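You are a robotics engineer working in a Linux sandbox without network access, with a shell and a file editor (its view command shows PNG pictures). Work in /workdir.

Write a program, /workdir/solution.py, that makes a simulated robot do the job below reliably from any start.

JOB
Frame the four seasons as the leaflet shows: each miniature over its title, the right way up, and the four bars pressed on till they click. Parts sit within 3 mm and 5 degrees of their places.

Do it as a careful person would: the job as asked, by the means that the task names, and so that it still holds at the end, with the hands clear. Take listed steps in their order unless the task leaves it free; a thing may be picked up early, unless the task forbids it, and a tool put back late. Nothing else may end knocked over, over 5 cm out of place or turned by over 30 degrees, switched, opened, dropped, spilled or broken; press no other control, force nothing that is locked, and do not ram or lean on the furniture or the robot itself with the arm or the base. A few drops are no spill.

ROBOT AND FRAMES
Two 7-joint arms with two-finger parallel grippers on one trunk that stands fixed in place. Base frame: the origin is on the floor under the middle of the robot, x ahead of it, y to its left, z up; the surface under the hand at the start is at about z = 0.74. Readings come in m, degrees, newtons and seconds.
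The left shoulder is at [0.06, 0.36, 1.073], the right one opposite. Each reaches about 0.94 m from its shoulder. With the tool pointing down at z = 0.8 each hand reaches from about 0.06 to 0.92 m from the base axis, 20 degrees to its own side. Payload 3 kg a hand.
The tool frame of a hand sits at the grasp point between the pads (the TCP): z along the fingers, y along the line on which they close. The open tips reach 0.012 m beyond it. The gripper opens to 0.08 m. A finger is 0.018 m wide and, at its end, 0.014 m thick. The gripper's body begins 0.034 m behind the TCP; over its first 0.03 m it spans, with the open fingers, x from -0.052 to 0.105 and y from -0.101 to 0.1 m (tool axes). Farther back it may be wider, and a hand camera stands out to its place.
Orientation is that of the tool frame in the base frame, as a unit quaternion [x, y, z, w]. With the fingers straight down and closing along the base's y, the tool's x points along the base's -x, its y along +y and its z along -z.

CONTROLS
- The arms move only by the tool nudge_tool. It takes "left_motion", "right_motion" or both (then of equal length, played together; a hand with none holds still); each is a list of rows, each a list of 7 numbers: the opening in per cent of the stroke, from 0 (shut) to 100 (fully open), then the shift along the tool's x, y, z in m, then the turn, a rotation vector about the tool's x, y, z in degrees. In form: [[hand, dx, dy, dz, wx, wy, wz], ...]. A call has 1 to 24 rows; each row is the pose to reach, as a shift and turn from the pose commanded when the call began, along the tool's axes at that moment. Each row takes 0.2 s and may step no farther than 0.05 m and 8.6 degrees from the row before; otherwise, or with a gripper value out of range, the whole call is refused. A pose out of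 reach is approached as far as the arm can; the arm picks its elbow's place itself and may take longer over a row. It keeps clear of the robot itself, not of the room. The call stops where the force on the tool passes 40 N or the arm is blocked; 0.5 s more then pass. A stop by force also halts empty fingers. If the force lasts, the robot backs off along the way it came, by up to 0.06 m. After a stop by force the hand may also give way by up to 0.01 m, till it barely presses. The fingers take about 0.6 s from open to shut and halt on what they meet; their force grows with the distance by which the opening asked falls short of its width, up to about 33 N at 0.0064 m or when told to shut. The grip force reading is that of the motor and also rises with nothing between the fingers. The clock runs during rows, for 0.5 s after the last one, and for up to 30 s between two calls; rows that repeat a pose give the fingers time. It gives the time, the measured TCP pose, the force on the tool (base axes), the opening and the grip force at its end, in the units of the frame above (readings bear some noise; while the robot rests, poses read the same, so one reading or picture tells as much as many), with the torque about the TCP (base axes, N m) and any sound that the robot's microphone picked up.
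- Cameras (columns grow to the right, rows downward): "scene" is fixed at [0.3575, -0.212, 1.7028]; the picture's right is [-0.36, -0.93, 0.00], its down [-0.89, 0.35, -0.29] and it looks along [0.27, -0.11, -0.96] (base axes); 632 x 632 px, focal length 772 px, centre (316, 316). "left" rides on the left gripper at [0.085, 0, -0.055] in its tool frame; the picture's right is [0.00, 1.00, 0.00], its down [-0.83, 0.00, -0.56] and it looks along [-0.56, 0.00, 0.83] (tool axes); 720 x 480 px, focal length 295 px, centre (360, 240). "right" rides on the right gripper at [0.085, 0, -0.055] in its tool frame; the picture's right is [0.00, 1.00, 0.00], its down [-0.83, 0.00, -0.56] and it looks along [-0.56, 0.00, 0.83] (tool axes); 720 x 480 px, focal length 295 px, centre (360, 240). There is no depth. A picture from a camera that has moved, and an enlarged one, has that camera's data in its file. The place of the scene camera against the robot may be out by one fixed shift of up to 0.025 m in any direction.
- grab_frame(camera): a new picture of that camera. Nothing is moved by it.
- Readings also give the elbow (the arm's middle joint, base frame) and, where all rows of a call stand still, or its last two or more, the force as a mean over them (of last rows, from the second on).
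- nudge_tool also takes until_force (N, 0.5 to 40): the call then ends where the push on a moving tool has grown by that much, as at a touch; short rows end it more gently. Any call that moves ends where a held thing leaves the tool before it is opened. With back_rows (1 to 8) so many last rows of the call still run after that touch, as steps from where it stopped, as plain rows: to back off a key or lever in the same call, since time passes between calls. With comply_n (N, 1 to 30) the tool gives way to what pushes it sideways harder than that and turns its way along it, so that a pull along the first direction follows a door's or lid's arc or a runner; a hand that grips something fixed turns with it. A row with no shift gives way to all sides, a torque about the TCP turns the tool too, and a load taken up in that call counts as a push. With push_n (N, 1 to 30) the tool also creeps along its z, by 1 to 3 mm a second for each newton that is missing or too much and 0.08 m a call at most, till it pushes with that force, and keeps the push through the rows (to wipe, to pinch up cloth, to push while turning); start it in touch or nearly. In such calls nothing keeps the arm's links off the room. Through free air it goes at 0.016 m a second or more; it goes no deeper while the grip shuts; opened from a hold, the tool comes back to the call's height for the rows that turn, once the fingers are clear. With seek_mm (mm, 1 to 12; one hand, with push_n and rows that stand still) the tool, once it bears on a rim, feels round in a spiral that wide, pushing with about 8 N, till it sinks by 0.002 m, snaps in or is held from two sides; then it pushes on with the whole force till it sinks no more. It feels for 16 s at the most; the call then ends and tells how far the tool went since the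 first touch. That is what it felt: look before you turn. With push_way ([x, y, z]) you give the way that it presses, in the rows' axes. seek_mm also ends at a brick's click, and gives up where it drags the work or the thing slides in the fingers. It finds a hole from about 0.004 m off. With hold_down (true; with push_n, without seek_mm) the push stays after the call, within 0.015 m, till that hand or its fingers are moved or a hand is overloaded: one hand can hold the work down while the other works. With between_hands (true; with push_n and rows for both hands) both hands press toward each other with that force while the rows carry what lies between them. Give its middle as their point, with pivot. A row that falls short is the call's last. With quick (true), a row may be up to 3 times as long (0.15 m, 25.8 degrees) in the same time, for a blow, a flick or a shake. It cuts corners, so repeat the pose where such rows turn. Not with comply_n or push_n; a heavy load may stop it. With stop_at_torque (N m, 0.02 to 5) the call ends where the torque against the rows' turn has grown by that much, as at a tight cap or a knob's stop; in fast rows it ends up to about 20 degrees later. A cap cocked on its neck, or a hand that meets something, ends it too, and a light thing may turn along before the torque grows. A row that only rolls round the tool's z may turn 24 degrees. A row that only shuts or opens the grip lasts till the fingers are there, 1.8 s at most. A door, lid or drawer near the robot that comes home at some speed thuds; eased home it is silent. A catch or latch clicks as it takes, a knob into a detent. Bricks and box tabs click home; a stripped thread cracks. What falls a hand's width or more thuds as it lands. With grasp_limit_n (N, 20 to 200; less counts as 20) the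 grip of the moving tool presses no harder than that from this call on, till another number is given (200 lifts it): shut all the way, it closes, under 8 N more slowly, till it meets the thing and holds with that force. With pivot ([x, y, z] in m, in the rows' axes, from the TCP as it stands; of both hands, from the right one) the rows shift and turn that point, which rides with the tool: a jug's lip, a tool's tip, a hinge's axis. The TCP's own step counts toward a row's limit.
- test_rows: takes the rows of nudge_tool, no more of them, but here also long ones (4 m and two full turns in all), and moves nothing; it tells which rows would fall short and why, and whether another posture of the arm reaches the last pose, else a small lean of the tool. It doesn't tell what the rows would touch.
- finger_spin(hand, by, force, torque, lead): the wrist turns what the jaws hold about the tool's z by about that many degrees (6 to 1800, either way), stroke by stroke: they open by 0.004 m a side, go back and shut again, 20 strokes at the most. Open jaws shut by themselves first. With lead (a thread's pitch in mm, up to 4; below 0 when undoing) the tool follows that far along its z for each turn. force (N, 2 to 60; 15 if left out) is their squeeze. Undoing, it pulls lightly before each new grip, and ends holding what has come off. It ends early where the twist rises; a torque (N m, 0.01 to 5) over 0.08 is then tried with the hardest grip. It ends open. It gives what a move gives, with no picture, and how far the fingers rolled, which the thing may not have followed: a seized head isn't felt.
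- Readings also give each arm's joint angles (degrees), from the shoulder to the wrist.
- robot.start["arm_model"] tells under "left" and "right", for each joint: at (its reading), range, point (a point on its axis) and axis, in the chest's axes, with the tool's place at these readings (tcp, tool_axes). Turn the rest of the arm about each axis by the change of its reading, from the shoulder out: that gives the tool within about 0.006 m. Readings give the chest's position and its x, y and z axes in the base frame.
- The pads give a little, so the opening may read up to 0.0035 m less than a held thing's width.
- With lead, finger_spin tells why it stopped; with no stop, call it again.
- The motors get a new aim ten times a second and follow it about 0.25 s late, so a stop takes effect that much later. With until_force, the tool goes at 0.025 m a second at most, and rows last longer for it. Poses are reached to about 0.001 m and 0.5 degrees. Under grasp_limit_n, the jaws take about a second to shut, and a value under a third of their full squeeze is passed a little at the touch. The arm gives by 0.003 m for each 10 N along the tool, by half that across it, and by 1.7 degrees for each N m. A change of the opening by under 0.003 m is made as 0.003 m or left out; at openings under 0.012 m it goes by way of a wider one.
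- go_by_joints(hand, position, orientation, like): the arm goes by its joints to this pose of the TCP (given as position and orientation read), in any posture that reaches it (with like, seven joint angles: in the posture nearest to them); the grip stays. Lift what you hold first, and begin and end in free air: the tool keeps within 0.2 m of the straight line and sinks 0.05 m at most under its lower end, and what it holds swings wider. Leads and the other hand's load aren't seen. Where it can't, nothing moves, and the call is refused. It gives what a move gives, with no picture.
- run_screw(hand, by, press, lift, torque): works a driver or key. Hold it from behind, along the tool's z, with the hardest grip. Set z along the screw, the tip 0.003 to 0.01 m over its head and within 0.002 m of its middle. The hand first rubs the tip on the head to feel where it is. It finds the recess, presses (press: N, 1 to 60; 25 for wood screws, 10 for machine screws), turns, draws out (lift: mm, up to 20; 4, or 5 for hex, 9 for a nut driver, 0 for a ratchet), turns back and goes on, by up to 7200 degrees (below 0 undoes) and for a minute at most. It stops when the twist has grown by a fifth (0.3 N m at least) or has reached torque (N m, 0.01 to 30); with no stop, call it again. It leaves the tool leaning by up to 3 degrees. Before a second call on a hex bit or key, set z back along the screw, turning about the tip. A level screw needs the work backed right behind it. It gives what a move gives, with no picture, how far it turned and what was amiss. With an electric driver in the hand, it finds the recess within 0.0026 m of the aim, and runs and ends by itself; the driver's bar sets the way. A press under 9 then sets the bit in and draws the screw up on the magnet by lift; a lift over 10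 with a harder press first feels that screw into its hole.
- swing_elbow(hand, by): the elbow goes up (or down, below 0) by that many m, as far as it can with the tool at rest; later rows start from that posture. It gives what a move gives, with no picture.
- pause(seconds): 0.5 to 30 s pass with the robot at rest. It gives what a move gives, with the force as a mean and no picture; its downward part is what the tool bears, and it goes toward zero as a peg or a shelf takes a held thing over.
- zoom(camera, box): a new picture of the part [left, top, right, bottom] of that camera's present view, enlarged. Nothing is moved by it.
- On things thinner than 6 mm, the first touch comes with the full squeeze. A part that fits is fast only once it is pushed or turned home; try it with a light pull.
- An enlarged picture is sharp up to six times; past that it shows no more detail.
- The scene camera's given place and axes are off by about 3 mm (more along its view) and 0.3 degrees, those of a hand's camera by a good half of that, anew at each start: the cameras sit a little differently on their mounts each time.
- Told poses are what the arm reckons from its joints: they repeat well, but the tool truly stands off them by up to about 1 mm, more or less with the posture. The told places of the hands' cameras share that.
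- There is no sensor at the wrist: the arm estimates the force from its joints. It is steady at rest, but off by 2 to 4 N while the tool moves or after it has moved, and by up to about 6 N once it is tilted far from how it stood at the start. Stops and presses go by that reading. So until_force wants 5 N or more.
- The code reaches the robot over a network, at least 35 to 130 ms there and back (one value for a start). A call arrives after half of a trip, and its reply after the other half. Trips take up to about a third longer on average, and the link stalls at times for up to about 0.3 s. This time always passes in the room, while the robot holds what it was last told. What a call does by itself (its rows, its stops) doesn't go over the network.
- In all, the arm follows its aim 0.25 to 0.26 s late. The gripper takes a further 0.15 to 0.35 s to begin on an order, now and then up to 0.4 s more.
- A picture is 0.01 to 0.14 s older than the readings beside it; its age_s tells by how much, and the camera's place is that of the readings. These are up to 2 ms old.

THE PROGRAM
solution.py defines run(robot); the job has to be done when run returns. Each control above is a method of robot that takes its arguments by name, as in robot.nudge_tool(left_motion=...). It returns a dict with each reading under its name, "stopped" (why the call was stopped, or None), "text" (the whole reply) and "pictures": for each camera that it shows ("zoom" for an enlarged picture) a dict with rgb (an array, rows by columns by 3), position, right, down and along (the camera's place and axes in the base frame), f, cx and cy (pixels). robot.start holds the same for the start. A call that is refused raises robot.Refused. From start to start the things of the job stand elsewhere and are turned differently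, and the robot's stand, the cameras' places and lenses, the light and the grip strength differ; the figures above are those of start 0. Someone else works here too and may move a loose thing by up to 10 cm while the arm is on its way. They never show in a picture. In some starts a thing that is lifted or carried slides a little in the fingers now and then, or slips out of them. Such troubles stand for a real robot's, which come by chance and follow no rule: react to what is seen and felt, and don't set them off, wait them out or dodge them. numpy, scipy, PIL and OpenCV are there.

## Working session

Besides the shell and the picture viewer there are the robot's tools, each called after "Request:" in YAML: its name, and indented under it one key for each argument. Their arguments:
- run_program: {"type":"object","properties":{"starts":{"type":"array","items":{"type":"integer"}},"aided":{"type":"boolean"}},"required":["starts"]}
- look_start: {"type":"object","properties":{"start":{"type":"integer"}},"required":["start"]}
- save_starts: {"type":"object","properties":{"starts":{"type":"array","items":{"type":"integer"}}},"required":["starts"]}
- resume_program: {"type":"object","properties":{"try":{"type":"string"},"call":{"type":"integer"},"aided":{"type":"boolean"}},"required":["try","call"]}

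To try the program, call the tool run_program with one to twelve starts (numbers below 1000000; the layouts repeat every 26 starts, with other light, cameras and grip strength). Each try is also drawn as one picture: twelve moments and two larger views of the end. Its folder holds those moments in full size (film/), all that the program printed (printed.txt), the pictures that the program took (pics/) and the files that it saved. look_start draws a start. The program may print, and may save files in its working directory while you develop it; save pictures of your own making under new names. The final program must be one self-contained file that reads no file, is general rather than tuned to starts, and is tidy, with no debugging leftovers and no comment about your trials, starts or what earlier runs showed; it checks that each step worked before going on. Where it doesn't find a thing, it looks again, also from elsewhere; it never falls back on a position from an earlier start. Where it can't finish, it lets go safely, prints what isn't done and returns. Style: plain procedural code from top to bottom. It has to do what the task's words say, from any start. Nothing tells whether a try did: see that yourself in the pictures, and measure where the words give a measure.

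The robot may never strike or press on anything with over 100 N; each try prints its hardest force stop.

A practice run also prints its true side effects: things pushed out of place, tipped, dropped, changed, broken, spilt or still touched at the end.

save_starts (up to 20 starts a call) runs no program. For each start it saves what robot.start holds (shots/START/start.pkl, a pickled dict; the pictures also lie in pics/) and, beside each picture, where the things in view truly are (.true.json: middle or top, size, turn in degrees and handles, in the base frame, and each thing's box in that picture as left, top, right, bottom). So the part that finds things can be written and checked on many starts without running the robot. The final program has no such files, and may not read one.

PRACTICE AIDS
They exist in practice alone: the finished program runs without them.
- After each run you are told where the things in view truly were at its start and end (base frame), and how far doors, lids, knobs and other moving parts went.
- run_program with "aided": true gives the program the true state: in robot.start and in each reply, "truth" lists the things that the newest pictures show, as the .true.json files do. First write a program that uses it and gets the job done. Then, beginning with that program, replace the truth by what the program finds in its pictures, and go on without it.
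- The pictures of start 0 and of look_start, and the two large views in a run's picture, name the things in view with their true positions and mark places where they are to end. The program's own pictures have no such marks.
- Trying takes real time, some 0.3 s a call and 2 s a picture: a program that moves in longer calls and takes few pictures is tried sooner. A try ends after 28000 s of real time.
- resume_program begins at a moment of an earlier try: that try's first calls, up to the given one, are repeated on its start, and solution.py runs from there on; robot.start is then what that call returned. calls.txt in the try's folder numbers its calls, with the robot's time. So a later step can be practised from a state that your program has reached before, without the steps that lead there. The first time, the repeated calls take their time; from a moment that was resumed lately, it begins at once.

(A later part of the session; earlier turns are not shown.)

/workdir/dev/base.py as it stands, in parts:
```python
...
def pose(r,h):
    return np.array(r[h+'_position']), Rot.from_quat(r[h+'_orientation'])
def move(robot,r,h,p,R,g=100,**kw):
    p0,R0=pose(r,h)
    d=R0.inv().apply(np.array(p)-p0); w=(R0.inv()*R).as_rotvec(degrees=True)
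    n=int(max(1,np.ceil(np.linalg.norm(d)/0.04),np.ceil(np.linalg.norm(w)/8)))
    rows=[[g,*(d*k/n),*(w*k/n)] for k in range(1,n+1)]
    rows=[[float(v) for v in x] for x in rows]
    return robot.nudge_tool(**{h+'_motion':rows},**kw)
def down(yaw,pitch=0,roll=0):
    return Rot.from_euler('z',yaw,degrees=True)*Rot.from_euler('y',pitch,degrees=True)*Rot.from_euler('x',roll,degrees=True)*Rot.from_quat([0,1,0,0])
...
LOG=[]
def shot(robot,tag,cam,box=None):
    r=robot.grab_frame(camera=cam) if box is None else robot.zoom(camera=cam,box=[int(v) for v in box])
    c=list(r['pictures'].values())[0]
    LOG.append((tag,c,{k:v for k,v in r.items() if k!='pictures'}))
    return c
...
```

View /workdir/dev/a.png

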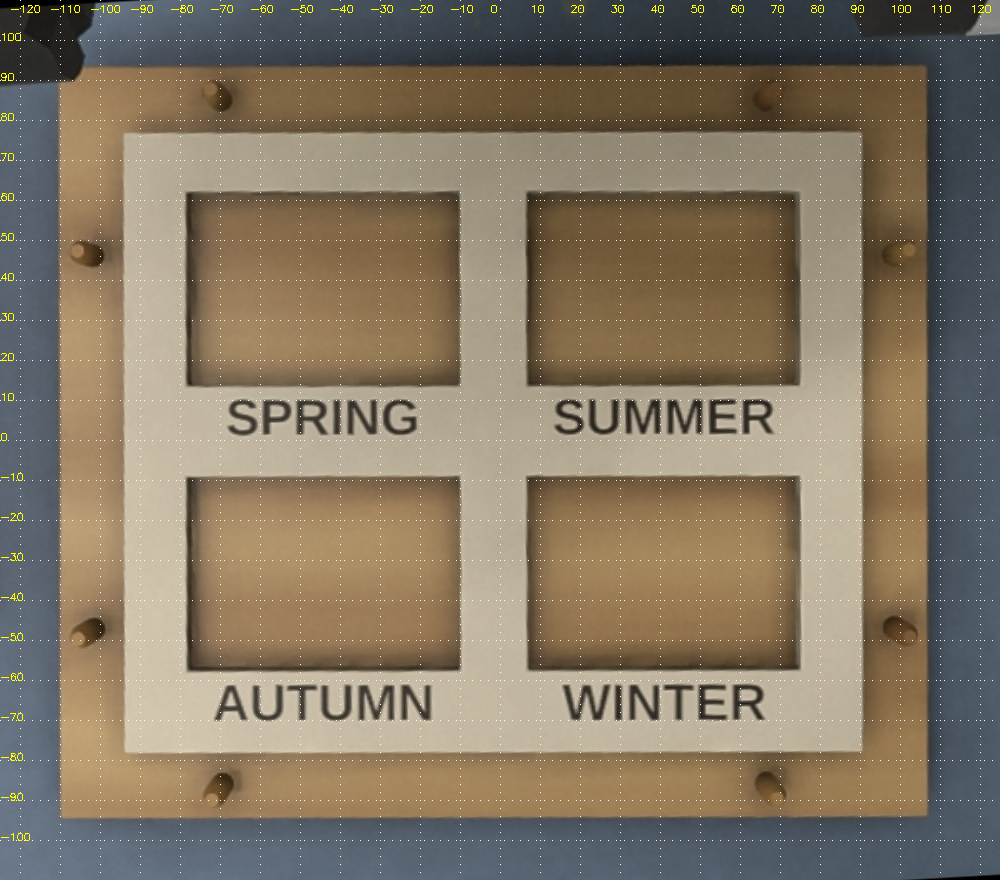

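```bash
cd /workdir; cat > dev/geo.py <<'E'
import pickle,numpy as np,cv2,sys
sys.path.insert(0,'dev')
from scipy.spatial.transform import Rotation as Rot
from scipy.optimize import least_squares
from scipy.ndimage import map_coordinates, gaussian_filter
L=pickle.load(open('runs/004_start0/P.pkl','rb')); D={t:c for t,c,r in L}; RR={t:r for t,c,r in L}
def cam(c,m):
    R=np.array([c['right'],c['down'],c['along']]).T
    R=Rot.from_matrix(R).as_matrix()
    return c['position']+R@m[:3], R@Rot.from_rotvec(m[3:6]).as_matrix()
def proj(c,m,P):
    p,R=cam(c,m); d=(P-p)@R
    return np.stack([c['cx']+c['f']*d[...,0]/d[...,2],c['cy']+c['f']*d[...,1]/d[...,2]],-1)
names='mx my0 my1 wx0 wx1 y0 y1 y2 y3 zm bx by zb'.split()
g0=np.array([.0935,-.0785,.0785,.0085,.0775,-.058,-.009,.014,.063,.755,.112,.097,.752])
def rect(x0,x1,y0,y1,z,s,kind):
    return [((x0,y0,z),(x1,y0,z),(0,-s,0),kind),((x1,y0,z),(x1,y1,z),(s,0,0),kind),((x1,y1,z),(x0,y1,z),(0,s,0),kind),((x0,y1,z),(x0,y0,z),(-s,0,0),kind)]
def edges(g):
    mx,my0,my1,wx0,wx1,y0,y1,y2,y3,zm,bx,by,zb=g
    E=rect(-mx,mx,my0,my1,zm,1,0)
    for xs in((-wx1,-wx0),(wx0,wx1)):
        for ys in((y0,y1),(y2,y3)): E+=rect(*xs,*ys,zm,-1,0)
    E+=rect(-bx,bx,-by,by,zb,1,1)
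    return E
def W(b,P):
    R=Rot.from_euler('z',b[2]).as_matrix(); return np.asarray(P)@R.T+[b[0],b[1],0]
views=[f'b{k}z' for k in range(8)]
F={}
for v in views:
    im=D[v]['rgb'].astype(float)
    F[v]=[gaussian_filter(im[...,2],.8),gaussian_filter(im[...,0]-im[...,2],.8)]
x=np.r_[np.zeros(6),.601,-.242,np.radians(-93),g0,np.zeros(3*8)]
def mk(x,k):
    m=x[:6].copy(); m[:3]+=x[22+3*k:25+3*k]; return m
for it,rad in enumerate([10,6,3,2,2]):
    obs=[]
    for k,v in enumerate(views):
        c=D[v]; m=mk(x,k); p,R=cam(c,m)
        for j,(A,B,n,kind) in enumerate(edges(x[9:22])):
            A,B=W(x[6:9],A),W(x[6:9],B); n=W([0,0,x[8]],n)
            if (p-A)@n>0.0: continue
            t=np.linspace(.08,.92,20)[:,None]; P=A+(B-A)*t
            uv=proj(c,m,P); d=uv[-1]-uv[0]; N=np.array([-d[1],d[0]])/np.linalg.norm(d)
            if N@(proj(c,m,P[0]+n*.001)-uv[0])<0: N=-N
            s=np.arange(-rad,rad+.01,.25); Q=uv[:,None]+s[None,:,None]*N
            pr=map_coordinates(F[v][kind],[Q[...,1]-.5,Q[...,0]-.5],order=3,cval=np.nan,prefilter=False)
            G=-np.gradient(pr,axis=1)*4
            for i in range(20):
                if np.isnan(G[i]).any(): continue
                a=G[i].argmax()
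                if 0<a<len(s)-1 and G[i,a]>6:
                    o=.5*(G[i,a-1]-G[i,a+1])/(G[i,a-1]-2*G[i,a]+G[i,a+1])
                    obs.append((k,j,t[i,0],*(uv[i]+N*(s[a]+o*.25)),*N))
    O=np.array(obs); K=O[:,0].astype(int); J=O[:,1].astype(int)
    def res(x):
        E=edges(x[9:22]); A=np.array([e[0] for e in E])[J];B=np.array([e[1] for e in E])[J]
        P=W(x[6:9],A+(B-A)*O[:,2:3]); r=np.zeros(len(O))
        for k,v in enumerate(views):
            s=K==k; r[s]=((proj(D[v],mk(x,k),P[s])-O[s,3:5])*O[s,5:7]).sum(1)
        return np.r_[r,x[22:]/.0005*1.,(x[19]-.112)*1e5,x[:3]/.002,x[3:6]/.003]
    S=least_squares(res,x,loss='soft_l1',f_scale=.5,x_scale=np.full(len(x),1e-3)); x=S.x
    print(len(O),np.median(abs(S.fun)))
np.set_printoptions(precision=2,suppress=True)
print('mount',x[:3]*1e3,np.degrees(x[3:6]),'board',x[6:8]*1e3,np.degrees(x[8]))
print({n:round(v*1e3,2) for n,v in zip(names,x[9:22].tolist())}); print(x[22:].reshape(-1,3)*1e3)
pickle.dump(x,open('dev/geo.pkl','wb'))
# overlay pegs
ims=[]
for k in (1,2,4,7):
    v=views[k]; im=cv2.resize(D[v]['rgb'],None,fx=3,fy=3,interpolation=cv2.INTER_CUBIC)
    for px,py in [(a*.070,b*.088) for a in(-1,1) for b in (-1,1)]+[(a*.103,b*.048) for a in(-1,1) for b in (-1,1)]:
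        th=np.linspace(0,6.28,12)
        for z,r in((x[21],.003),(x[21]+.012,.002)):
            for u in proj(D[v],mk(x,k),W(x[6:9],np.stack([px+r*np.cos(th),py+r*np.sin(th),0*th+z],1))): cv2.circle(im,tuple((u*3).astype(int)),1,(0,255,0),-1)
        u=(proj(D[v],mk(x,k),W(x[6:9],[px,py,.758]))*3).astype(int)
        ims.append(cv2.getRectSubPix(im,(160,160),(float(u[0]),float(u[1]))))
cv2.imwrite('dev/a.png',np.vstack([np.hstack(ims[i:i+8]) for i in range(0,32,8)])[...,::-1])
for t in ['b0','b2','b4']:
    r=RR[t]; c=D[t]; Rt=Rot.from_quat(r['right_orientation']); print(Rt.inv().apply(c['position']-r['right_position'])*1e3, Rt.inv().apply(c['along'])*100,Rt.inv().apply(c['right'])*100)
E
python3 dev/geo.py
```

```text
2227 0.10157942488797778
2168 0.08574826170705871
2170 0.08386431698805266
2168 0.08412153555243124
2168 0.08433820947124848
mount [ 0.36  1.69 -6.37] [ 0.12  0.   -0.16] board [ 600.92 -240.33] -92.74504349901764
{'mx': 93.34, 'my0': -78.24, 'my1': 78.52, 'wx0': 8.37, 'wx1': 77.64, 'y0': -57.7, 'y1': -8.4, 'y2': 14.29, 'y3': 63.58, 'zm': 759.55, 'bx': 112.0, 'by': 96.96, 'zb': 754.28}
[[-0.27  0.08  0.07]
 [ 0.15 -0.03 -0.08]
 [ 0.06 -0.04  0.16]
 [-0.12  0.   -0.06]
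 [ 0.05  0.03  0.02]
 [ 0.04  0.13 -0.09]
 [-0.08 -0.03 -0.  ]
 [ 0.11 -0.09 -0.05]]Traceback (most recent call last):
  File "/workdir/dev/geo.py", line 79, in <module>
    r=RR[t]; c=D[t]; Rt=Rot.from_quat(r['right_orientation']); print(Rt.inv().apply(c['position']-r['right_position'])*1e3, Rt.inv().apply(c['along'])*100,Rt.inv().apply(c['right'])*100)
                                      ~^^^^^^^^^^^^^^^^^^^^^
KeyError: 'right_orientation'
```

View /workdir/dev/a.png

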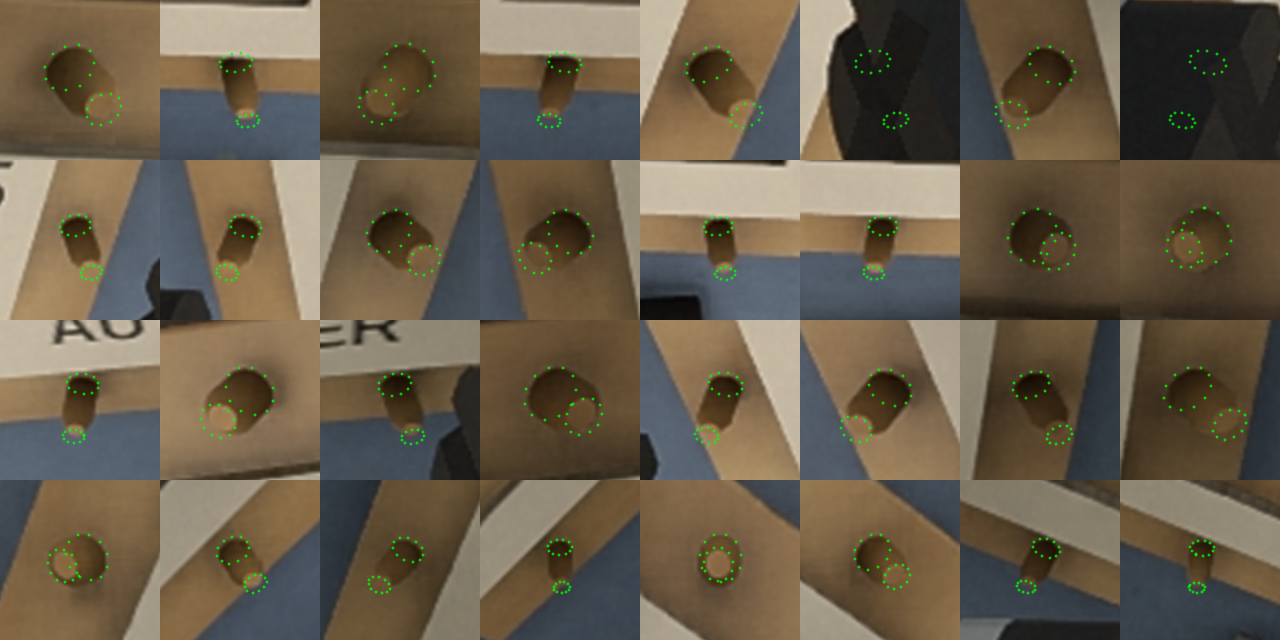

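```bash
cd /workdir; python3 - <<'E'
s=open('dev/geo.py').read()
s=s[:s.index('# overlay')]
s=s.replace("return np.stack([c['cx']+c['f']*d[...,0]/d[...,2],c['cy']+c['f']*d[...,1]/d[...,2]],-1)","q=d[...,:2]/d[...,2:]; q=q*(1+m[6]+m[7]*(q**2).sum(-1,keepdims=True))\n    return np.array([c['cx']+m[8]*1000,c['cy']+m[9]*1000])+c['f']*q")
s=s.replace("np.zeros(3*8)]","np.zeros(3*8+4)]").replace("m=x[:6].copy()","m=np.r_[x[:6],x[-4:]]").replace("x[22:]/.0005*1.","x[22:-4]/.0005*1.").replace("print(x[22:].reshape(-1,3)*1e3)","print(x[22:-4].reshape(-1,3)*1e3,x[-4:]*1000)")
exec(s)
print(RR['b0'].keys())
E
```

```text
2227 0.09769301266598894
2168 0.08226074500158431
2171 0.08195591523814609
2168 0.08205518696159686
2168 0.08182486165961878
mount [ 0.35  1.95 -6.15] [ 0.09  0.   -0.16] board [ 600.92 -240.33] -92.74412834660436
{'mx': 93.32, 'my0': -78.23, 'my1': 78.5, 'wx0': 8.37, 'wx1': 77.56, 'y0': -57.63, 'y1': -8.4, 'y2': 14.29, 'y3': 63.5, 'zm': 759.47, 'bx': 112.0, 'by': 96.96, 'zb': 754.17}
[[-0.27  0.06  0.08]
 [ 0.15 -0.07 -0.05]
 [ 0.06 -0.06  0.15]
 [-0.12  0.02 -0.05]
 [ 0.06 -0.02  0.03]
 [ 0.04  0.13 -0.08]
 [-0.06  0.03 -0.03]
 [ 0.1  -0.03 -0.1 ]] [-0.51 -0.17 -0.01  0.79]
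dict_keys(['stopped', 'text', 'taken', 'truth'])
```

```bash
cd /workdir; cat dev/base.py > solution.py; cat >> solution.py <<'E'
def run(robot):
    r=robot.start
    r=move(robot,r,'left',[0.40,0.35,1.08],down(0))
    r=move(robot,r,'right',[0.55,-0.40,0.90],down(0))
    r=robot.nudge_tool(right_motion=[[100,0,-0.008*k,0,0,0,0] for k in range(1,24)],until_force=6)
    print('wall',r['right_position'],r['stopped'],r['right_ft_force'])
    r=move(robot,r,'right',[0.42,-0.2,0.80],down(0),g=0)
    for k in range(3):
        r=move(robot,r,'right',[0.42,-0.2,0.80],down(0),g=0); print(r['right_position'],r['right_orientation'],r['right_ft_force'],r['right_gripper_width'])
    for d in [(.0003,0,0)]*3+[(-.0003,0,0)]*3+[(0,.0003,0)]*3+[(0,-.0003,0)]*3+[(0,0,.02),(0,0,.02)]+[(0,0,.001)]*13+[(0,0,-.02)]:
        r=robot.nudge_tool(right_motion=[[0,*d,0,0,0]]); print(d,r['time_s'],r['right_position'],r['right_orientation'],r['right_ft_force'],r['stopped'])
    r=robot.nudge_tool(right_motion=[[0,0,0,0.0015*k,0,0,0] for k in range(1,20)],until_force=6); print(r['text'])
    r=robot.nudge_tool(right_motion=[[0,0,0,0,0,0,0]]*3); print(r['right_position'],r['right_ft_force'])
    r=robot.nudge_tool(right_motion=[[0,0,0,0,0,0,0]]*6,push_n=15); print(r['text'])
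    r=robot.nudge_tool(right_motion=[[0,0,0,0,0,0,0]]*3); print(r['right_position'],r['right_ft_force'])
E
```

```text
(no output)
```

Request:
run_program:
  starts: [3]

```text
start 3: the program ran to its end; ended at 39 s after 39 calls; force stops 0; side effects: none; picture: runs/005_start3/film.png
truly, at the start (base frame, m): frame backboard middle [0.601, -0.2, 0.752], turned 171.0 degrees; autumn miniature middle [0.624, -0.367, 0.748], turned -93.0 degrees; winter miniature middle [0.707, -0.474, 0.748], turned -39.0 degrees; spring miniature middle [0.762, -0.374, 0.748], turned 93.0 degrees; summer miniature middle [0.818, -0.468, 0.748], turned 86.0 degrees; long frame bar middle [0.8, -0.21, 0.752], turned -90.0 degrees; short frame bar middle [0.628, -0.029, 0.752], turned 90.0 degrees; long frame bar middle [0.838, -0.283, 0.752], turned -92.0 degrees; short frame bar middle [0.585, 0.031, 0.752], turned -83.0 degrees; rinsing grid middle [0.615, 0.112, 0.767], turned 90.0 degrees; yellow rinsing cup middle [0.615, 0.195, 0.762], turned 90.0 degrees; rinsing grid middle [0.703, 0.112, 0.767], turned 90.0 degrees; blue rinsing cup middle [0.703, 0.195, 0.762], turned 90.0 degrees; rinsing grid middle [0.791, 0.112, 0.767], turned 90.0 degrees; red rinsing cup middle [0.791, 0.195, 0.762], turned 90.0 degrees; brush washer base middle [0.675, 0.35, 0.758], turned -90.0 degrees
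truly, at the end (base frame, m): frame backboard middle [0.601, -0.2, 0.752], turned 171.0 degrees; autumn miniature middle [0.624, -0.367, 0.748], turned -93.0 degrees; winter miniature middle [0.707, -0.474, 0.748], turned -39.0 degrees; spring miniature middle [0.762, -0.374, 0.748], turned 93.0 degrees; summer miniature middle [0.818, -0.468, 0.748], turned 86.0 degrees; long frame bar middle [0.8, -0.21, 0.752], turned -90.0 degrees; short frame bar middle [0.628, -0.029, 0.752], turned 90.0 degrees; long frame bar middle [0.838, -0.283, 0.752], turned -92.0 degrees; short frame bar middle [0.585, 0.031, 0.752], turned -83.0 degrees; rinsing grid middle [0.615, 0.112, 0.767], turned 90.0 degrees; yellow rinsing cup middle [0.615, 0.195, 0.762], turned 90.0 degrees; rinsing grid middle [0.703, 0.112, 0.767], turned 90.0 degrees; brush washer base middle [0.675, 0.35, 0.758], turned -90.0 degrees; red ringed brush middle [0.67, 0.483, 0.761], turned -90.0 degrees
[-0.4, -0.5, 0.8] None
(0, 0, 0.001) 28.4 [0.4197, -0.1998, 0.7524] [0.0, 1.0, 0.001, 0.001] [-1.2, -0.6, 3.6] None
(0, 0, 0.001) 29.1 [0.4197, -0.1998, 0.7524] [0.0, 1.0, 0.001, 0.001] [-1.9, -0.9, 6.8] None
(0, 0, 0.001) 29.9 [0.4197, -0.1998, 0.7524] [0.0, 1.0, 0.001, 0.001] [-2.8, -1.5, 9.5] None
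(0, 0, 0.001) 30.6 [0.4197, -0.1997, 0.7524] [0.0, 1.0, 0.001, 0.0] [-3.4, -1.8, 12.3] None
(0, 0, 0.001) 31.4 [0.4197, -0.1997, 0.7524] [0.0, 1.0, 0.0, 0.001] [-4.2, -2.1, 15.1] None
(0, 0, -0.02) 32.1 [0.4194, -0.1997, 0.7672] [0.0, 1.0, 0.001, 0.001] [-1.0, 0.5, -1.3] None
time_s: 35.2
left_position: [0.3995, 0.3492, 1.0798]
left_orientation: [0.0, 1.0, 0.0, 0.0]
left_ft_force: [0.6, 0.9, 0.5]
left_ft_torque: [-0.23, 0.08, 0.04]
left_gripper_width: 0.0799
left_gripper_force: 0.1
left_joint angles: [12.6, -39.0, -9.7, 153.0, -6.7, 65.8, 7.8]
left_elbow: [-0.0689, 0.4031, 1.37]
right_position: [0.4201, -0.1999, 0.7525]
right_orientation: [0.0, 1.0, 0.001, 0.001]
right_ft_force: [-0.3, -0.7, -1.8]
right_ft_torque: [0.22, -0.04, -0.01]
right_gripper_width: 0.0
right_gripper_force: 29.7
right_joint angles: [17.9, 21.9, 3.0, 153.5, -13.1, 4.6, 33.8]
right_elbow: [0.2442, -0.296, 1.335]
right joints allow a turn about the tool's z of: [140.0, -280.0]
chest position: [-0.0001, -0.0002, 1.073]
chest axes: [[1.0, 0.0, 0.0], [0.0, 1.0, 0.0], [0.0, 0.0, 1.0]]
stopped in row 13 (right hand): the force on the tool changed by as much as was asked; the commanded pose now lies on the row's line, as far along as the tool got
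[0.4201, -0.1999, 0.7525] [-0.3, -0.5, -1.7]
time_s: 38.1
left_position: [0.3992, 0.3493, 1.0799]
left_orientation: [-0.001, 1.0, 0.0, 0.0]
left_ft_force: [0.6, 1.0, 0.5]
left_mean force: [0.56, 0.92, 0.49]
left_ft_torque: [-0.23, 0.08, 0.02]
left_gripper_width: 0.0799
left_gripper_force: 0.2
left_joint angles: [12.6, -39.0, -9.7, 153.0, -6.7, 65.8, 7.8]
left_elbow: [-0.0689, 0.4031, 1.37]
right_position: [0.4201, -0.1999, 0.7524]
right_orientation: [0.0, 1.0, 0.0, 0.0]
right_ft_force: [-4.7, -3.0, 15.3]
right_mean force: [-4.57, -2.86, 14.75]
right_ft_torque: [0.13, 0.09, -0.02]
right_gripper_width: 0.0
right_gripper_force: 29.4
right_joint angles: [18.0, 22.0, 2.9, 153.4, -13.1, 4.7, 33.8]
right_elbow: [0.2442, -0.296, 1.335]
right joints allow a turn about the tool's z of: [140.0, -290.0]
chest position: [-0.0004, -0.0001, 1.073]
chest axes: [[1.0, 0.0, 0.0003], [0.0, 1.0, -0.0001], [-0.0003, 0.0001, 1.0]]
[0.4201, -0.1999, 0.7524] [-4.8, -3.0, 15.4]
```

```bash
cd /workdir; head -27 runs/005_start3/printed.txt
```

```text
wall [0.5489, -0.4404, 0.8997] stopped in row 7 (right hand): the force on the tool changed by as much as was asked; the commanded pose now lies on the row's line, as far along as the tool got [-0.6, 1.5, -2.3]
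[0.4212, -0.1991, 0.7996] [0.0, 1.0, 0.001, -0.003] [-0.7, 0.8, 0.3] 0.0
[0.4197, -0.2007, 0.7995] [0.0, 1.0, 0.001, 0.001] [1.3, -0.3, 0.0] 0.0
[0.4197, -0.1996, 0.8006] [0.0, 1.0, 0.001, 0.001] [0.8, 0.2, -0.1] 0.0
(0.0003, 0, 0) 11.7 [0.4196, -0.1996, 0.8005] [0.0, 1.0, 0.001, 0.001] [0.8, 0.2, -0.1] None
(0.0003, 0, 0) 12.5 [0.4196, -0.1996, 0.8005] [0.0, 1.0, 0.001, 0.001] [0.8, 0.2, -0.2] None
(0.0003, 0, 0) 13.2 [0.4185, -0.1996, 0.8006] [0.0, 1.0, 0.001, 0.001] [0.3, -0.2, -0.9] None
(-0.0003, 0, 0) 14.0 [0.4186, -0.1997, 0.8005] [0.0, 1.0, 0.001, 0.001] [0.3, -0.2, -0.9] None
(-0.0003, 0, 0) 14.7 [0.4195, -0.1997, 0.8005] [0.0, 1.0, 0.001, 0.001] [-0.3, 0.5, -2.5] None
(-0.0003, 0, 0) 15.5 [0.4195, -0.1996, 0.8005] [0.0, 1.0, 0.001, 0.001] [-0.3, 0.5, -2.5] None
(0, 0.0003, 0) 16.2 [0.4195, -0.1996, 0.8005] [0.0, 1.0, 0.001, 0.001] [-0.3, 0.5, -2.4] None
(0, 0.0003, 0) 17.0 [0.4195, -0.1996, 0.8005] [0.0, 1.0, 0.001, 0.001] [-0.3, 0.5, -2.4] None
(0, 0.0003, 0) 17.8 [0.4195, -0.1988, 0.8005] [0.0, 1.0, 0.001, 0.001] [-0.9, 0.6, -1.2] None
(0, -0.0003, 0) 18.5 [0.4195, -0.1989, 0.8005] [0.0, 1.0, 0.001, 0.001] [-1.0, 0.5, -1.2] None
(0, -0.0003, 0) 19.3 [0.4196, -0.1997, 0.8004] [0.0, 1.0, 0.002, 0.001] [0.2, -0.3, -1.1] None
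(0, -0.0003, 0) 20.0 [0.4196, -0.1996, 0.8004] [0.0, 1.0, 0.001, 0.001] [0.2, -0.3, -1.1] None
(0, 0, 0.02) 20.8 [0.4196, -0.1994, 0.7802] [0.0, 1.0, 0.001, 0.001] [-0.9, -0.7, 0.0] None
(0, 0, 0.02) 21.5 [0.4195, -0.2002, 0.7606] [0.0, 1.0, 0.001, 0.0] [-1.2, 0.1, -0.2] None
(0, 0, 0.001) 22.3 [0.4197, -0.1997, 0.7591] [0.0, 1.0, 0.001, 0.001] [0.2, 0.4, -0.4] None
(0, 0, 0.001) 23.0 [0.4198, -0.1998, 0.7584] [0.0, 1.0, 0.001, 0.001] [-0.7, -0.2, -0.4] None
(0, 0, 0.001) 23.8 [0.4195, -0.1997, 0.7572] [0.0, 1.0, 0.001, 0.001] [-2.2, 1.3, -1.6] None
(0, 0, 0.001) 24.5 [0.4196, -0.1998, 0.756] [0.0, 1.0, 0.001, 0.001] [-1.7, 0.6, -0.6] None
(0, 0, 0.001) 25.3 [0.4196, -0.1998, 0.755] [0.0, 1.0, 0.001, 0.001] [-0.4, 1.0, -0.3] None
(0, 0, 0.001) 26.0 [0.4195, -0.1997, 0.754] [0.0, 1.0, 0.001, 0.001] [-0.4, 0.6, -0.1] None
(0, 0, 0.001) 26.8 [0.4197, -0.1996, 0.7532] [0.0, 1.0, 0.001, 0.001] [-0.3, 0.0, 0.2] None
(0, 0, 0.001) 27.6 [0.4196, -0.1998, 0.7525] [0.0, 1.0, 0.001, 0.0] [-0.4, -0.5, 0.8] None
(0, 0, 0.001) 28.4 [0.4197, -0.1998, 0.7524] [0.0, 1.0, 0.001, 0.001] [-1.2, -0.6, 3.6] None
```

```bash
cd /workdir; cat dev/base.py > solution.py; cat >> solution.py <<'E'
def run(robot):
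    r=robot.start
    r=move(robot,r,'right',[0.55,-0.2,0.95],down(0))
    r=move(robot,r,'left',[0.55,0.2,1.0],down(-90,-50))
    r=move(robot,r,'left',[0.55,0.14,1.0],down(-90,-56))
    for k,(yaw,g) in enumerate([(0,100),(90,40),(180,40)]):
        r=move(robot,r,'right',[0.55,-0.2,0.95],down(yaw),g=g); r=move(robot,r,'right',[0.55,-0.2,0.95],down(yaw),g=g)
        c=shot(robot,f's{k}','left',[210,110,510,310]); LOG[-1]=(LOG[-1][0],c,r)
    pickle.dump(LOG,open('P.pkl','wb'))
E
cat > dev/hand.py <<'E'
import pickle,sys,numpy as np,cv2,glob,itertools
sys.path.insert(0,'dev')
from base import *
L=pickle.load(open(sorted(glob.glob('runs/*/P.pkl'))[-1],'rb'))
ims=[]
for t,c,r in L:
    p,R=pose(r,'right'); w=r['right_gripper_width']/2
    # plane through the tool axis facing the camera
    d=np.array([1.,0,0]); U,V=np.meshgrid(np.arange(-.13,.13,.0004),np.arange(.14,-.03,-.0004))
    uv=proj(c,p+U[...,None]*d+V[...,None]*np.array([0,0,1.]))
    im=cv2.remap(c['rgb'],(uv[...,0]-.5).astype('f4'),(uv[...,1]-.5).astype('f4'),1)
    im=np.clip(im*1.4,0,255).astype('u1')
    for k in range(-120,121,20):
        x=int((k+130)/.4); im[::6,x]=(255,0,0); cv2.putText(im,str(k),(x-10,10),0,.35,(255,255,0))
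    for k in range(-20,140,20):
        x=int((140-k)/.4); im[x,::6]=(255,0,0); cv2.putText(im,str(k),(0,x),0,.35,(255,255,0))
    ims.append(im); print(w,c['position'])
cv2.imwrite('dev/a.png',np.hstack(ims)[...,::-1])
E
```

```text
(no output)
```

Request:
run_program:
  starts: [0]
  aided: true

```text
start 0: the program ran to its end; ended at 16 s after 12 calls; force stops 0; side effects: none; picture: runs/006_start0/film.png
truly, at the start (base frame, m): frame backboard middle [0.601, -0.242, 0.752], turned -93.0 degrees; autumn miniature middle [0.44, -0.436, 0.748], turned 82.0 degrees; winter miniature middle [0.607, -0.427, 0.748], turned -68.0 degrees; spring miniature middle [0.698, -0.424, 0.748], turned -92.0 degrees; summer miniature middle [0.743, -0.513, 0.748], turned 24.0 degrees; long frame bar middle [0.761, -0.265, 0.752], turned -89.0 degrees; short frame bar middle [0.635, -0.079, 0.752], turned 95.0 degrees; long frame bar middle [0.8, -0.236, 0.752], turned -92.0 degrees; short frame bar middle [0.572, 0.001, 0.752], turned -99.0 degrees; rinsing grid middle [0.565, 0.062, 0.767], turned 90.0 degrees; rinsing grid middle [0.653, 0.062, 0.767], turned 90.0 degrees; yellow rinsing cup middle [0.565, 0.145, 0.762], turned 90.0 degrees; blue rinsing cup middle [0.653, 0.145, 0.762], turned 90.0 degrees; rinsing grid middle [0.741, 0.062, 0.767], turned 90.0 degrees; red rinsing cup middle [0.741, 0.145, 0.762], turned 90.0 degrees; black thumb nut middle [0.77, 0.215, 0.748], turned 90.0 degrees
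truly, at the end (base frame, m): frame backboard middle [0.601, -0.242, 0.752], turned -93.0 degrees; autumn miniature middle [0.44, -0.436, 0.748], turned 82.0 degrees; winter miniature middle [0.607, -0.427, 0.748], turned -68.0 degrees; spring miniature middle [0.698, -0.424, 0.748], turned -92.0 degrees; summer miniature middle [0.743, -0.513, 0.748], turned 24.0 degrees; long frame bar middle [0.761, -0.265, 0.752], turned -89.0 degrees; short frame bar middle [0.635, -0.079, 0.752], turned 95.0 degrees; long frame bar middle [0.8, -0.236, 0.752], turned -92.0 degrees; short frame bar middle [0.572, 0.001, 0.752], turned -99.0 degrees; yellow rinsing cup middle [0.565, 0.145, 0.762], turned 90.0 degrees; rinsing grid middle [0.565, 0.062, 0.767], turned 90.0 degrees; blue rinsing cup middle [0.653, 0.145, 0.762], turned 90.0 degrees; rinsing grid middle [0.653, 0.062, 0.767], turned 90.0 degrees; red rinsing cup middle [0.741, 0.145, 0.762], turned 90.0 degrees; brush washer base middle [0.625, 0.3, 0.758], turned -90.0 degrees; rinsing grid middle [0.741, 0.062, 0.767], turned 90.0 degrees
```

```bash
cd /workdir; python3 dev/hand.py
```

```text
0.04 [0.5485 0.2334 0.9592]
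0.01575 [0.5484 0.2334 0.9593]
0.01575 [0.5486 0.2334 0.9592]
```

View /workdir/dev/a.png

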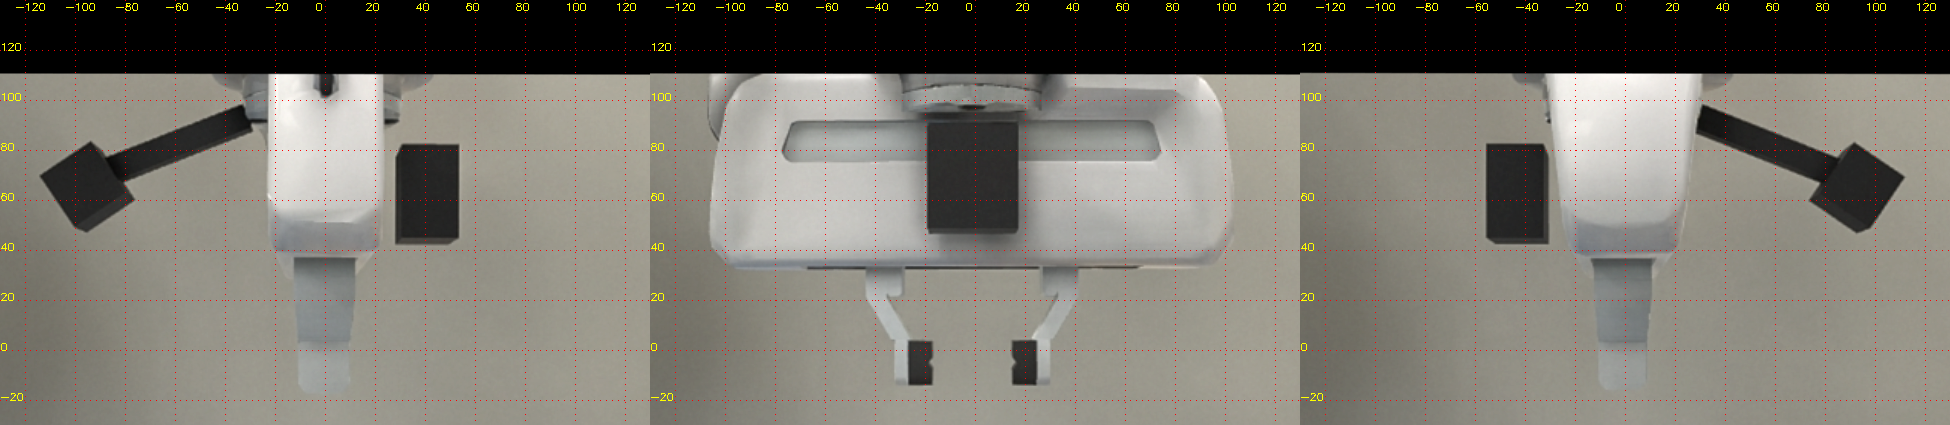

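```bash
cd /workdir; cat dev/base.py > solution.py; cat >> solution.py <<'E'
def run(robot):
    r=robot.start
    r=move(robot,r,'left',[0.40,0.35,1.08],down(0))
    r=move(robot,r,'right',[0.62,-0.24,1.24],down(0,15)); r=move(robot,r,'right',[0.62,-0.24,1.24],down(0,15))
    c=shot(robot,'s','right',[105,0,615,340]); LOG[-1]=(LOG[-1][0],c,r)
    pickle.dump(LOG,open('P.pkl','wb'))
E
```

```text
(no output)
```

Request:
run_program:
  starts: [28,33,35,39,40,48,49,34]
  aided: true

```text
start 28: the program ran to its end; ended at 7 s after 4 calls; force stops 0; side effects: none; picture: runs/007_start28/film.png
truly, at the start (base frame, m): frame backboard middle [0.627, -0.247, 0.752], turned 1.0 degrees; autumn miniature middle [0.598, -0.441, 0.748], turned -113.0 degrees; winter miniature middle [0.708, -0.467, 0.748], turned 62.0 degrees; spring miniature middle [0.805, -0.427, 0.748], turned -92.0 degrees; summer miniature middle [0.817, -0.52, 0.748], turned 21.0 degrees; long frame bar middle [0.833, -0.26, 0.752], turned -98.0 degrees; short frame bar middle [0.698, -0.089, 0.752], turned -81.0 degrees; long frame bar middle [0.904, -0.242, 0.752], turned -91.0 degrees; short frame bar middle [0.73, -0.027, 0.752], turned 85.0 degrees; rinsing grid middle [0.665, 0.062, 0.767], turned 90.0 degrees; yellow rinsing cup middle [0.665, 0.145, 0.762], turned 90.0 degrees; rinsing grid middle [0.753, 0.062, 0.767], turned 90.0 degrees; blue rinsing cup middle [0.753, 0.145, 0.762], turned 90.0 degrees; rinsing grid middle [0.841, 0.062, 0.767], turned 90.0 degrees; red rinsing cup middle [0.841, 0.145, 0.762], turned 90.0 degrees; brush washer base middle [0.725, 0.3, 0.758], turned -90.0 degrees
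truly, at the end (base frame, m): frame backboard middle [0.627, -0.247, 0.752], turned 1.0 degrees; autumn miniature middle [0.598, -0.441, 0.748], turned -113.0 degrees; winter miniature middle [0.708, -0.467, 0.748], turned 62.0 degrees; spring miniature middle [0.805, -0.427, 0.748], turned -92.0 degrees; summer miniature middle [0.817, -0.52, 0.748], turned 21.0 degrees; long frame bar middle [0.833, -0.26, 0.752], turned -98.0 degrees; short frame bar middle [0.698, -0.089, 0.752], turned -81.0 degrees; long frame bar middle [0.904, -0.242, 0.752], turned -91.0 degrees; short frame bar middle [0.73, -0.027, 0.752], turned 85.0 degrees

start 33: the program ran to its end; ended at 5 s after 4 calls; force stops 0; side effects: none; picture: runs/007_start33/film.png
truly, at the start (base frame, m): frame backboard middle [0.592, -0.261, 0.752], turned 157.0 degrees; autumn miniature middle [0.575, -0.459, 0.748], turned 91.0 degrees; winter miniature middle [0.724, -0.495, 0.748], turned 145.0 degrees; spring miniature middle [0.86, -0.415, 0.748], turned -153.0 degrees; summer miniature middle [0.829, -0.508, 0.748], turned -166.0 degrees; long frame bar middle [0.768, -0.229, 0.752], turned -94.0 degrees; short frame bar middle [0.78, -0.082, 0.752], turned 83.0 degrees; long frame bar middle [0.848, -0.248, 0.752], turned -101.0 degrees; short frame bar middle [0.754, -0.005, 0.752], turned -101.0 degrees; rinsing grid middle [0.665, 0.062, 0.767], turned 90.0 degrees; yellow rinsing cup middle [0.665, 0.145, 0.762], turned 90.0 degrees; rinsing grid middle [0.753, 0.062, 0.767], turned 90.0 degrees; blue rinsing cup middle [0.753, 0.145, 0.762], turned 90.0 degrees; brush washer base middle [0.725, 0.3, 0.758], turned -90.0 degrees
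truly, at the end (base frame, m): frame backboard middle [0.592, -0.261, 0.752], turned 157.0 degrees; autumn miniature middle [0.575, -0.459, 0.748], turned 91.0 degrees; winter miniature middle [0.724, -0.495, 0.748], turned 145.0 degrees; spring miniature middle [0.86, -0.415, 0.748], turned -153.0 degrees; summer miniature middle [0.829, -0.508, 0.748], turned -166.0 degrees; long frame bar middle [0.768, -0.229, 0.752], turned -94.0 degrees; short frame bar middle [0.78, -0.082, 0.752], turned 83.0 degrees; long frame bar middle [0.848, -0.248, 0.752], turned -101.0 degrees; short frame bar middle [0.754, -0.005, 0.752], turned -101.0 degrees

start 35: the program ran to its end; ended at 6 s after 4 calls; force stops 0; side effects: none; picture: runs/007_start35/film.png
truly, at the start (base frame, m): frame backboard middle [0.691, -0.204, 0.752], turned -83.0 degrees; autumn miniature middle [0.526, -0.425, 0.748], turned 113.0 degrees; winter miniature middle [0.654, -0.419, 0.748], turned 71.0 degrees; spring miniature middle [0.782, -0.425, 0.748], turned -100.0 degrees; summer miniature middle [0.875, -0.448, 0.748], turned 60.0 degrees; long frame bar middle [0.834, -0.197, 0.752], turned -94.0 degrees; short frame bar middle [0.698, -0.033, 0.752], turned -94.0 degrees; long frame bar middle [0.896, -0.214, 0.752], turned -88.0 degrees; short frame bar middle [0.721, 0.025, 0.752], turned -89.0 degrees; rinsing grid middle [0.665, 0.112, 0.767], turned 90.0 degrees; yellow rinsing cup middle [0.665, 0.195, 0.762], turned 90.0 degrees; rinsing grid middle [0.753, 0.112, 0.767], turned 90.0 degrees; blue rinsing cup middle [0.753, 0.195, 0.762], turned 90.0 degrees
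truly, at the end (base frame, m): frame backboard middle [0.691, -0.204, 0.752], turned -83.0 degrees; autumn miniature middle [0.526, -0.425, 0.748], turned 113.0 degrees; winter miniature middle [0.654, -0.419, 0.748], turned 71.0 degrees; spring miniature middle [0.782, -0.425, 0.748], turned -100.0 degrees; summer miniature middle [0.875, -0.448, 0.748], turned 60.0 degrees; long frame bar middle [0.834, -0.197, 0.752], turned -94.0 degrees; short frame bar middle [0.698, -0.033, 0.752], turned -94.0 degrees; long frame bar middle [0.896, -0.214, 0.752], turned -88.0 degrees; short frame bar middle [0.721, 0.025, 0.752], turned -89.0 degrees; yellow rinsing cup middle [0.665, 0.195, 0.762], turned 90.0 degrees

start 39: the program ran to its end; ended at 8 s after 4 calls; force stops 0; side effects: none; picture: runs/007_start39/film.png
truly, at the start (base frame, m): frame backboard middle [0.653, -0.186, 0.752], turned -95.0 degrees; autumn miniature middle [0.579, -0.36, 0.748], turned -78.0 degrees; winter miniature middle [0.657, -0.42, 0.748], turned 79.0 degrees; spring miniature middle [0.792, -0.468, 0.748], turned -24.0 degrees; summer miniature middle [0.824, -0.291, 0.748], turned 86.0 degrees; long frame bar middle [0.837, -0.11, 0.752], turned -88.0 degrees; short frame bar middle [0.718, -0.031, 0.752], turned -93.0 degrees; long frame bar middle [0.876, -0.209, 0.752], turned -90.0 degrees; short frame bar middle [0.676, 0.023, 0.752], turned -93.0 degrees; rinsing grid middle [0.665, 0.112, 0.767], turned 90.0 degrees; yellow rinsing cup middle [0.665, 0.195, 0.762], turned 90.0 degrees; rinsing grid middle [0.753, 0.112, 0.767], turned 90.0 degrees; blue rinsing cup middle [0.753, 0.195, 0.762], turned 90.0 degrees
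truly, at the end (base frame, m): frame backboard middle [0.653, -0.186, 0.752], turned -95.0 degrees; autumn miniature middle [0.579, -0.36, 0.748], turned -78.0 degrees; winter miniature middle [0.657, -0.42, 0.748], turned 79.0 degrees; spring miniature middle [0.792, -0.468, 0.748], turned -24.0 degrees; summer miniature middle [0.824, -0.291, 0.748], turned 86.0 degrees; long frame bar middle [0.837, -0.11, 0.752], turned -88.0 degrees; short frame bar middle [0.718, -0.031, 0.752], turned -93.0 degrees; long frame bar middle [0.876, -0.209, 0.752], turned -90.0 degrees; short frame bar middle [0.676, 0.023, 0.752], turned -93.0 degrees; yellow rinsing cup middle [0.665, 0.195, 0.762], turned 90.0 degrees

start 40: the program ran to its end; ended at 5 s after 4 calls; force stops 0; side effects: none; picture: runs/007_start40/film.png
truly, at the start (base frame, m): frame backboard middle [0.621, -0.228, 0.752], turned -173.0 degrees; autumn miniature middle [0.67, -0.466, 0.748], turned 64.0 degrees; winter miniature middle [0.795, -0.474, 0.748], turned 10.0 degrees; spring miniature middle [0.799, -0.372, 0.748], turned -105.0 degrees; summer miniature middle [0.905, -0.451, 0.748], turned 65.0 degrees; long frame bar middle [0.817, -0.198, 0.752], turned -86.0 degrees; short frame bar middle [0.639, -0.055, 0.752], turned -118.0 degrees; long frame bar middle [0.88, -0.239, 0.752], turned -84.0 degrees; short frame bar middle [0.703, 0.027, 0.752], turned -94.0 degrees; rinsing grid middle [0.665, 0.112, 0.767], turned 90.0 degrees; yellow rinsing cup middle [0.665, 0.195, 0.762], turned 90.0 degrees; rinsing grid middle [0.753, 0.112, 0.767], turned 90.0 degrees; blue rinsing cup middle [0.753, 0.195, 0.762], turned 90.0 degrees
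truly, at the end (base frame, m): frame backboard middle [0.621, -0.228, 0.752], turned -173.0 degrees; autumn miniature middle [0.67, -0.466, 0.748], turned 64.0 degrees; winter miniature middle [0.795, -0.474, 0.748], turned 10.0 degrees; spring miniature middle [0.799, -0.372, 0.748], turned -105.0 degrees; summer miniature middle [0.905, -0.451, 0.748], turned 65.0 degrees; long frame bar middle [0.817, -0.198, 0.752], turned -86.0 degrees; short frame bar middle [0.639, -0.055, 0.752], turned -118.0 degrees; long frame bar middle [0.88, -0.239, 0.752], turned -84.0 degrees; short frame bar middle [0.703, 0.027, 0.752], turned -94.0 degrees; yellow rinsing cup middle [0.665, 0.195, 0.762], turned 90.0 degrees

start 48: the program ran to its end; ended at 6 s after 4 calls; force stops 0; side effects: none; picture: runs/007_start48/film.png
truly, at the start (base frame, m): frame backboard middle [0.649, -0.181, 0.752], turned -175.0 degrees; autumn miniature middle [0.5, -0.358, 0.748], turned 58.0 degrees; winter miniature middle [0.612, -0.389, 0.748], turned -50.0 degrees; spring miniature middle [0.835, -0.364, 0.748], turned 19.0 degrees; summer miniature middle [0.815, -0.466, 0.748], turned -136.0 degrees; long frame bar middle [0.853, -0.19, 0.752], turned -90.0 degrees; short frame bar middle [0.767, -0.028, 0.752], turned -94.0 degrees; long frame bar middle [0.893, -0.121, 0.752], turned -90.0 degrees; short frame bar middle [0.693, 0.044, 0.752], turned -74.0 degrees; rinsing grid middle [0.665, 0.112, 0.767], turned 90.0 degrees; yellow rinsing cup middle [0.665, 0.195, 0.762], turned 90.0 degrees
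truly, at the end (base frame, m): frame backboard middle [0.649, -0.181, 0.752], turned -175.0 degrees; autumn miniature middle [0.5, -0.358, 0.748], turned 58.0 degrees; winter miniature middle [0.612, -0.389, 0.748], turned -50.0 degrees; spring miniature middle [0.835, -0.364, 0.748], turned 19.0 degrees; summer miniature middle [0.815, -0.466, 0.748], turned -136.0 degrees; long frame bar middle [0.853, -0.19, 0.752], turned -90.0 degrees; short frame bar middle [0.767, -0.028, 0.752], turned -94.0 degrees; long frame bar middle [0.893, -0.121, 0.752], turned -90.0 degrees; short frame bar middle [0.693, 0.044, 0.752], turned -74.0 degrees; yellow rinsing cup middle [0.665, 0.195, 0.762], turned 90.0 degrees

start 49: the program ran to its end; ended at 5 s after 4 calls; force stops 0; side effects: none; picture: runs/007_start49/film.png
truly, at the start (base frame, m): frame backboard middle [0.665, -0.226, 0.752], turned 0.0 degrees; autumn miniature middle [0.559, -0.429, 0.748], turned 1.0 degrees; winter miniature middle [0.649, -0.428, 0.748], turned 63.0 degrees; spring miniature middle [0.857, -0.282, 0.748], turned -93.0 degrees; summer miniature middle [0.826, -0.417, 0.748], turned -27.0 degrees; long frame bar middle [0.842, -0.12, 0.752], turned -76.0 degrees; short frame bar middle [0.704, -0.073, 0.752], turned -112.0 degrees; long frame bar middle [0.909, -0.21, 0.752], turned -89.0 degrees; short frame bar middle [0.655, 0.019, 0.752], turned 84.0 degrees; rinsing grid middle [0.665, 0.112, 0.767], turned 90.0 degrees; yellow rinsing cup middle [0.665, 0.195, 0.762], turned 90.0 degrees; rinsing grid middle [0.753, 0.112, 0.767], turned 90.0 degrees; blue rinsing cup middle [0.753, 0.195, 0.762], turned 90.0 degrees; rinsing grid middle [0.841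, 0.112, 0.767], turned 90.0 degrees; red rinsing cup middle [0.841, 0.195, 0.762], turned 90.0 degrees; brush washer base middle [0.725, 0.35, 0.758], turned -90.0 degrees
truly, at the end (base frame, m): frame backboard middle [0.665, -0.226, 0.752], turned 0.0 degrees; autumn miniature middle [0.559, -0.429, 0.748], turned 1.0 degrees; winter miniature middle [0.649, -0.428, 0.748], turned 63.0 degrees; spring miniature middle [0.857, -0.282, 0.748], turned -93.0 degrees; summer miniature middle [0.826, -0.417, 0.748], turned -27.0 degrees; long frame bar middle [0.842, -0.12, 0.752], turned -76.0 degrees; short frame bar middle [0.704, -0.073, 0.752], turned -112.0 degrees; long frame bar middle [0.909, -0.21, 0.752], turned -89.0 degrees; short frame bar middle [0.655, 0.019, 0.752], turned 84.0 degrees; yellow rinsing cup middle [0.665, 0.195, 0.762], turned 90.0 degrees

start 34: the program ran to its end; ended at 6 s after 4 calls; force stops 0; side effects: none; picture: runs/007_start34/film.png
truly, at the start (base frame, m): frame backboard middle [0.602, -0.305, 0.752], turned -88.0 degrees; autumn miniature middle [0.424, -0.451, 0.748], turned -37.0 degrees; winter miniature middle [0.604, -0.491, 0.748], turned 14.0 degrees; spring miniature middle [0.687, -0.507, 0.748], turned -86.0 degrees; summer miniature middle [0.786, -0.533, 0.748], turned 113.0 degrees; long frame bar middle [0.735, -0.25, 0.752], turned -87.0 degrees; short frame bar middle [0.603, -0.158, 0.752], turned 85.0 degrees; long frame bar middle [0.792, -0.301, 0.752], turned -82.0 degrees; short frame bar middle [0.646, -0.062, 0.752], turned -73.0 degrees; rinsing grid middle [0.565, 0.012, 0.767], turned 90.0 degrees; yellow rinsing cup middle [0.565, 0.095, 0.762], turned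 90.0 degrees; rinsing grid middle [0.653, 0.012, 0.767], turned 90.0 degrees; blue rinsing cup middle [0.653, 0.095, 0.762], turned 90.0 degrees; rinsing grid middle [0.741, 0.012, 0.767], turned 90.0 degrees; red rinsing cup middle [0.741, 0.095, 0.762], turned 90.0 degrees; brush washer base middle [0.625, 0.25, 0.758], turned -90.0 degrees
truly, at the end (base frame, m): frame backboard middle [0.602, -0.305, 0.752], turned -88.0 degrees; autumn miniature middle [0.424, -0.451, 0.748], turned -37.0 degrees; winter miniature middle [0.604, -0.491, 0.748], turned 14.0 degrees; spring miniature middle [0.687, -0.507, 0.748], turned -86.0 degrees; summer miniature middle [0.786, -0.533, 0.748], turned 113.0 degrees; long frame bar middle [0.735, -0.25, 0.752], turned -87.0 degrees; short frame bar middle [0.603, -0.158, 0.752], turned 85.0 degrees; long frame bar middle [0.792, -0.301, 0.752], turned -82.0 degrees; short frame bar middle [0.646, -0.062, 0.752], turned -73.0 degrees; red ringed brush middle [0.62, 0.383, 0.761], turned -90.0 degrees; yellow ringed brush middle [0.62, 0.414, 0.761], turned -90.0 degrees; brush washer base middle [0.625, 0.25, 0.758], turned -90.0 degrees; brush rest middle [0.62, 0.46, 0.751], turned -90.0 degrees; yellow rinsing cup middle [0.565, 0.095, 0.762], turned 90.0 degrees
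```

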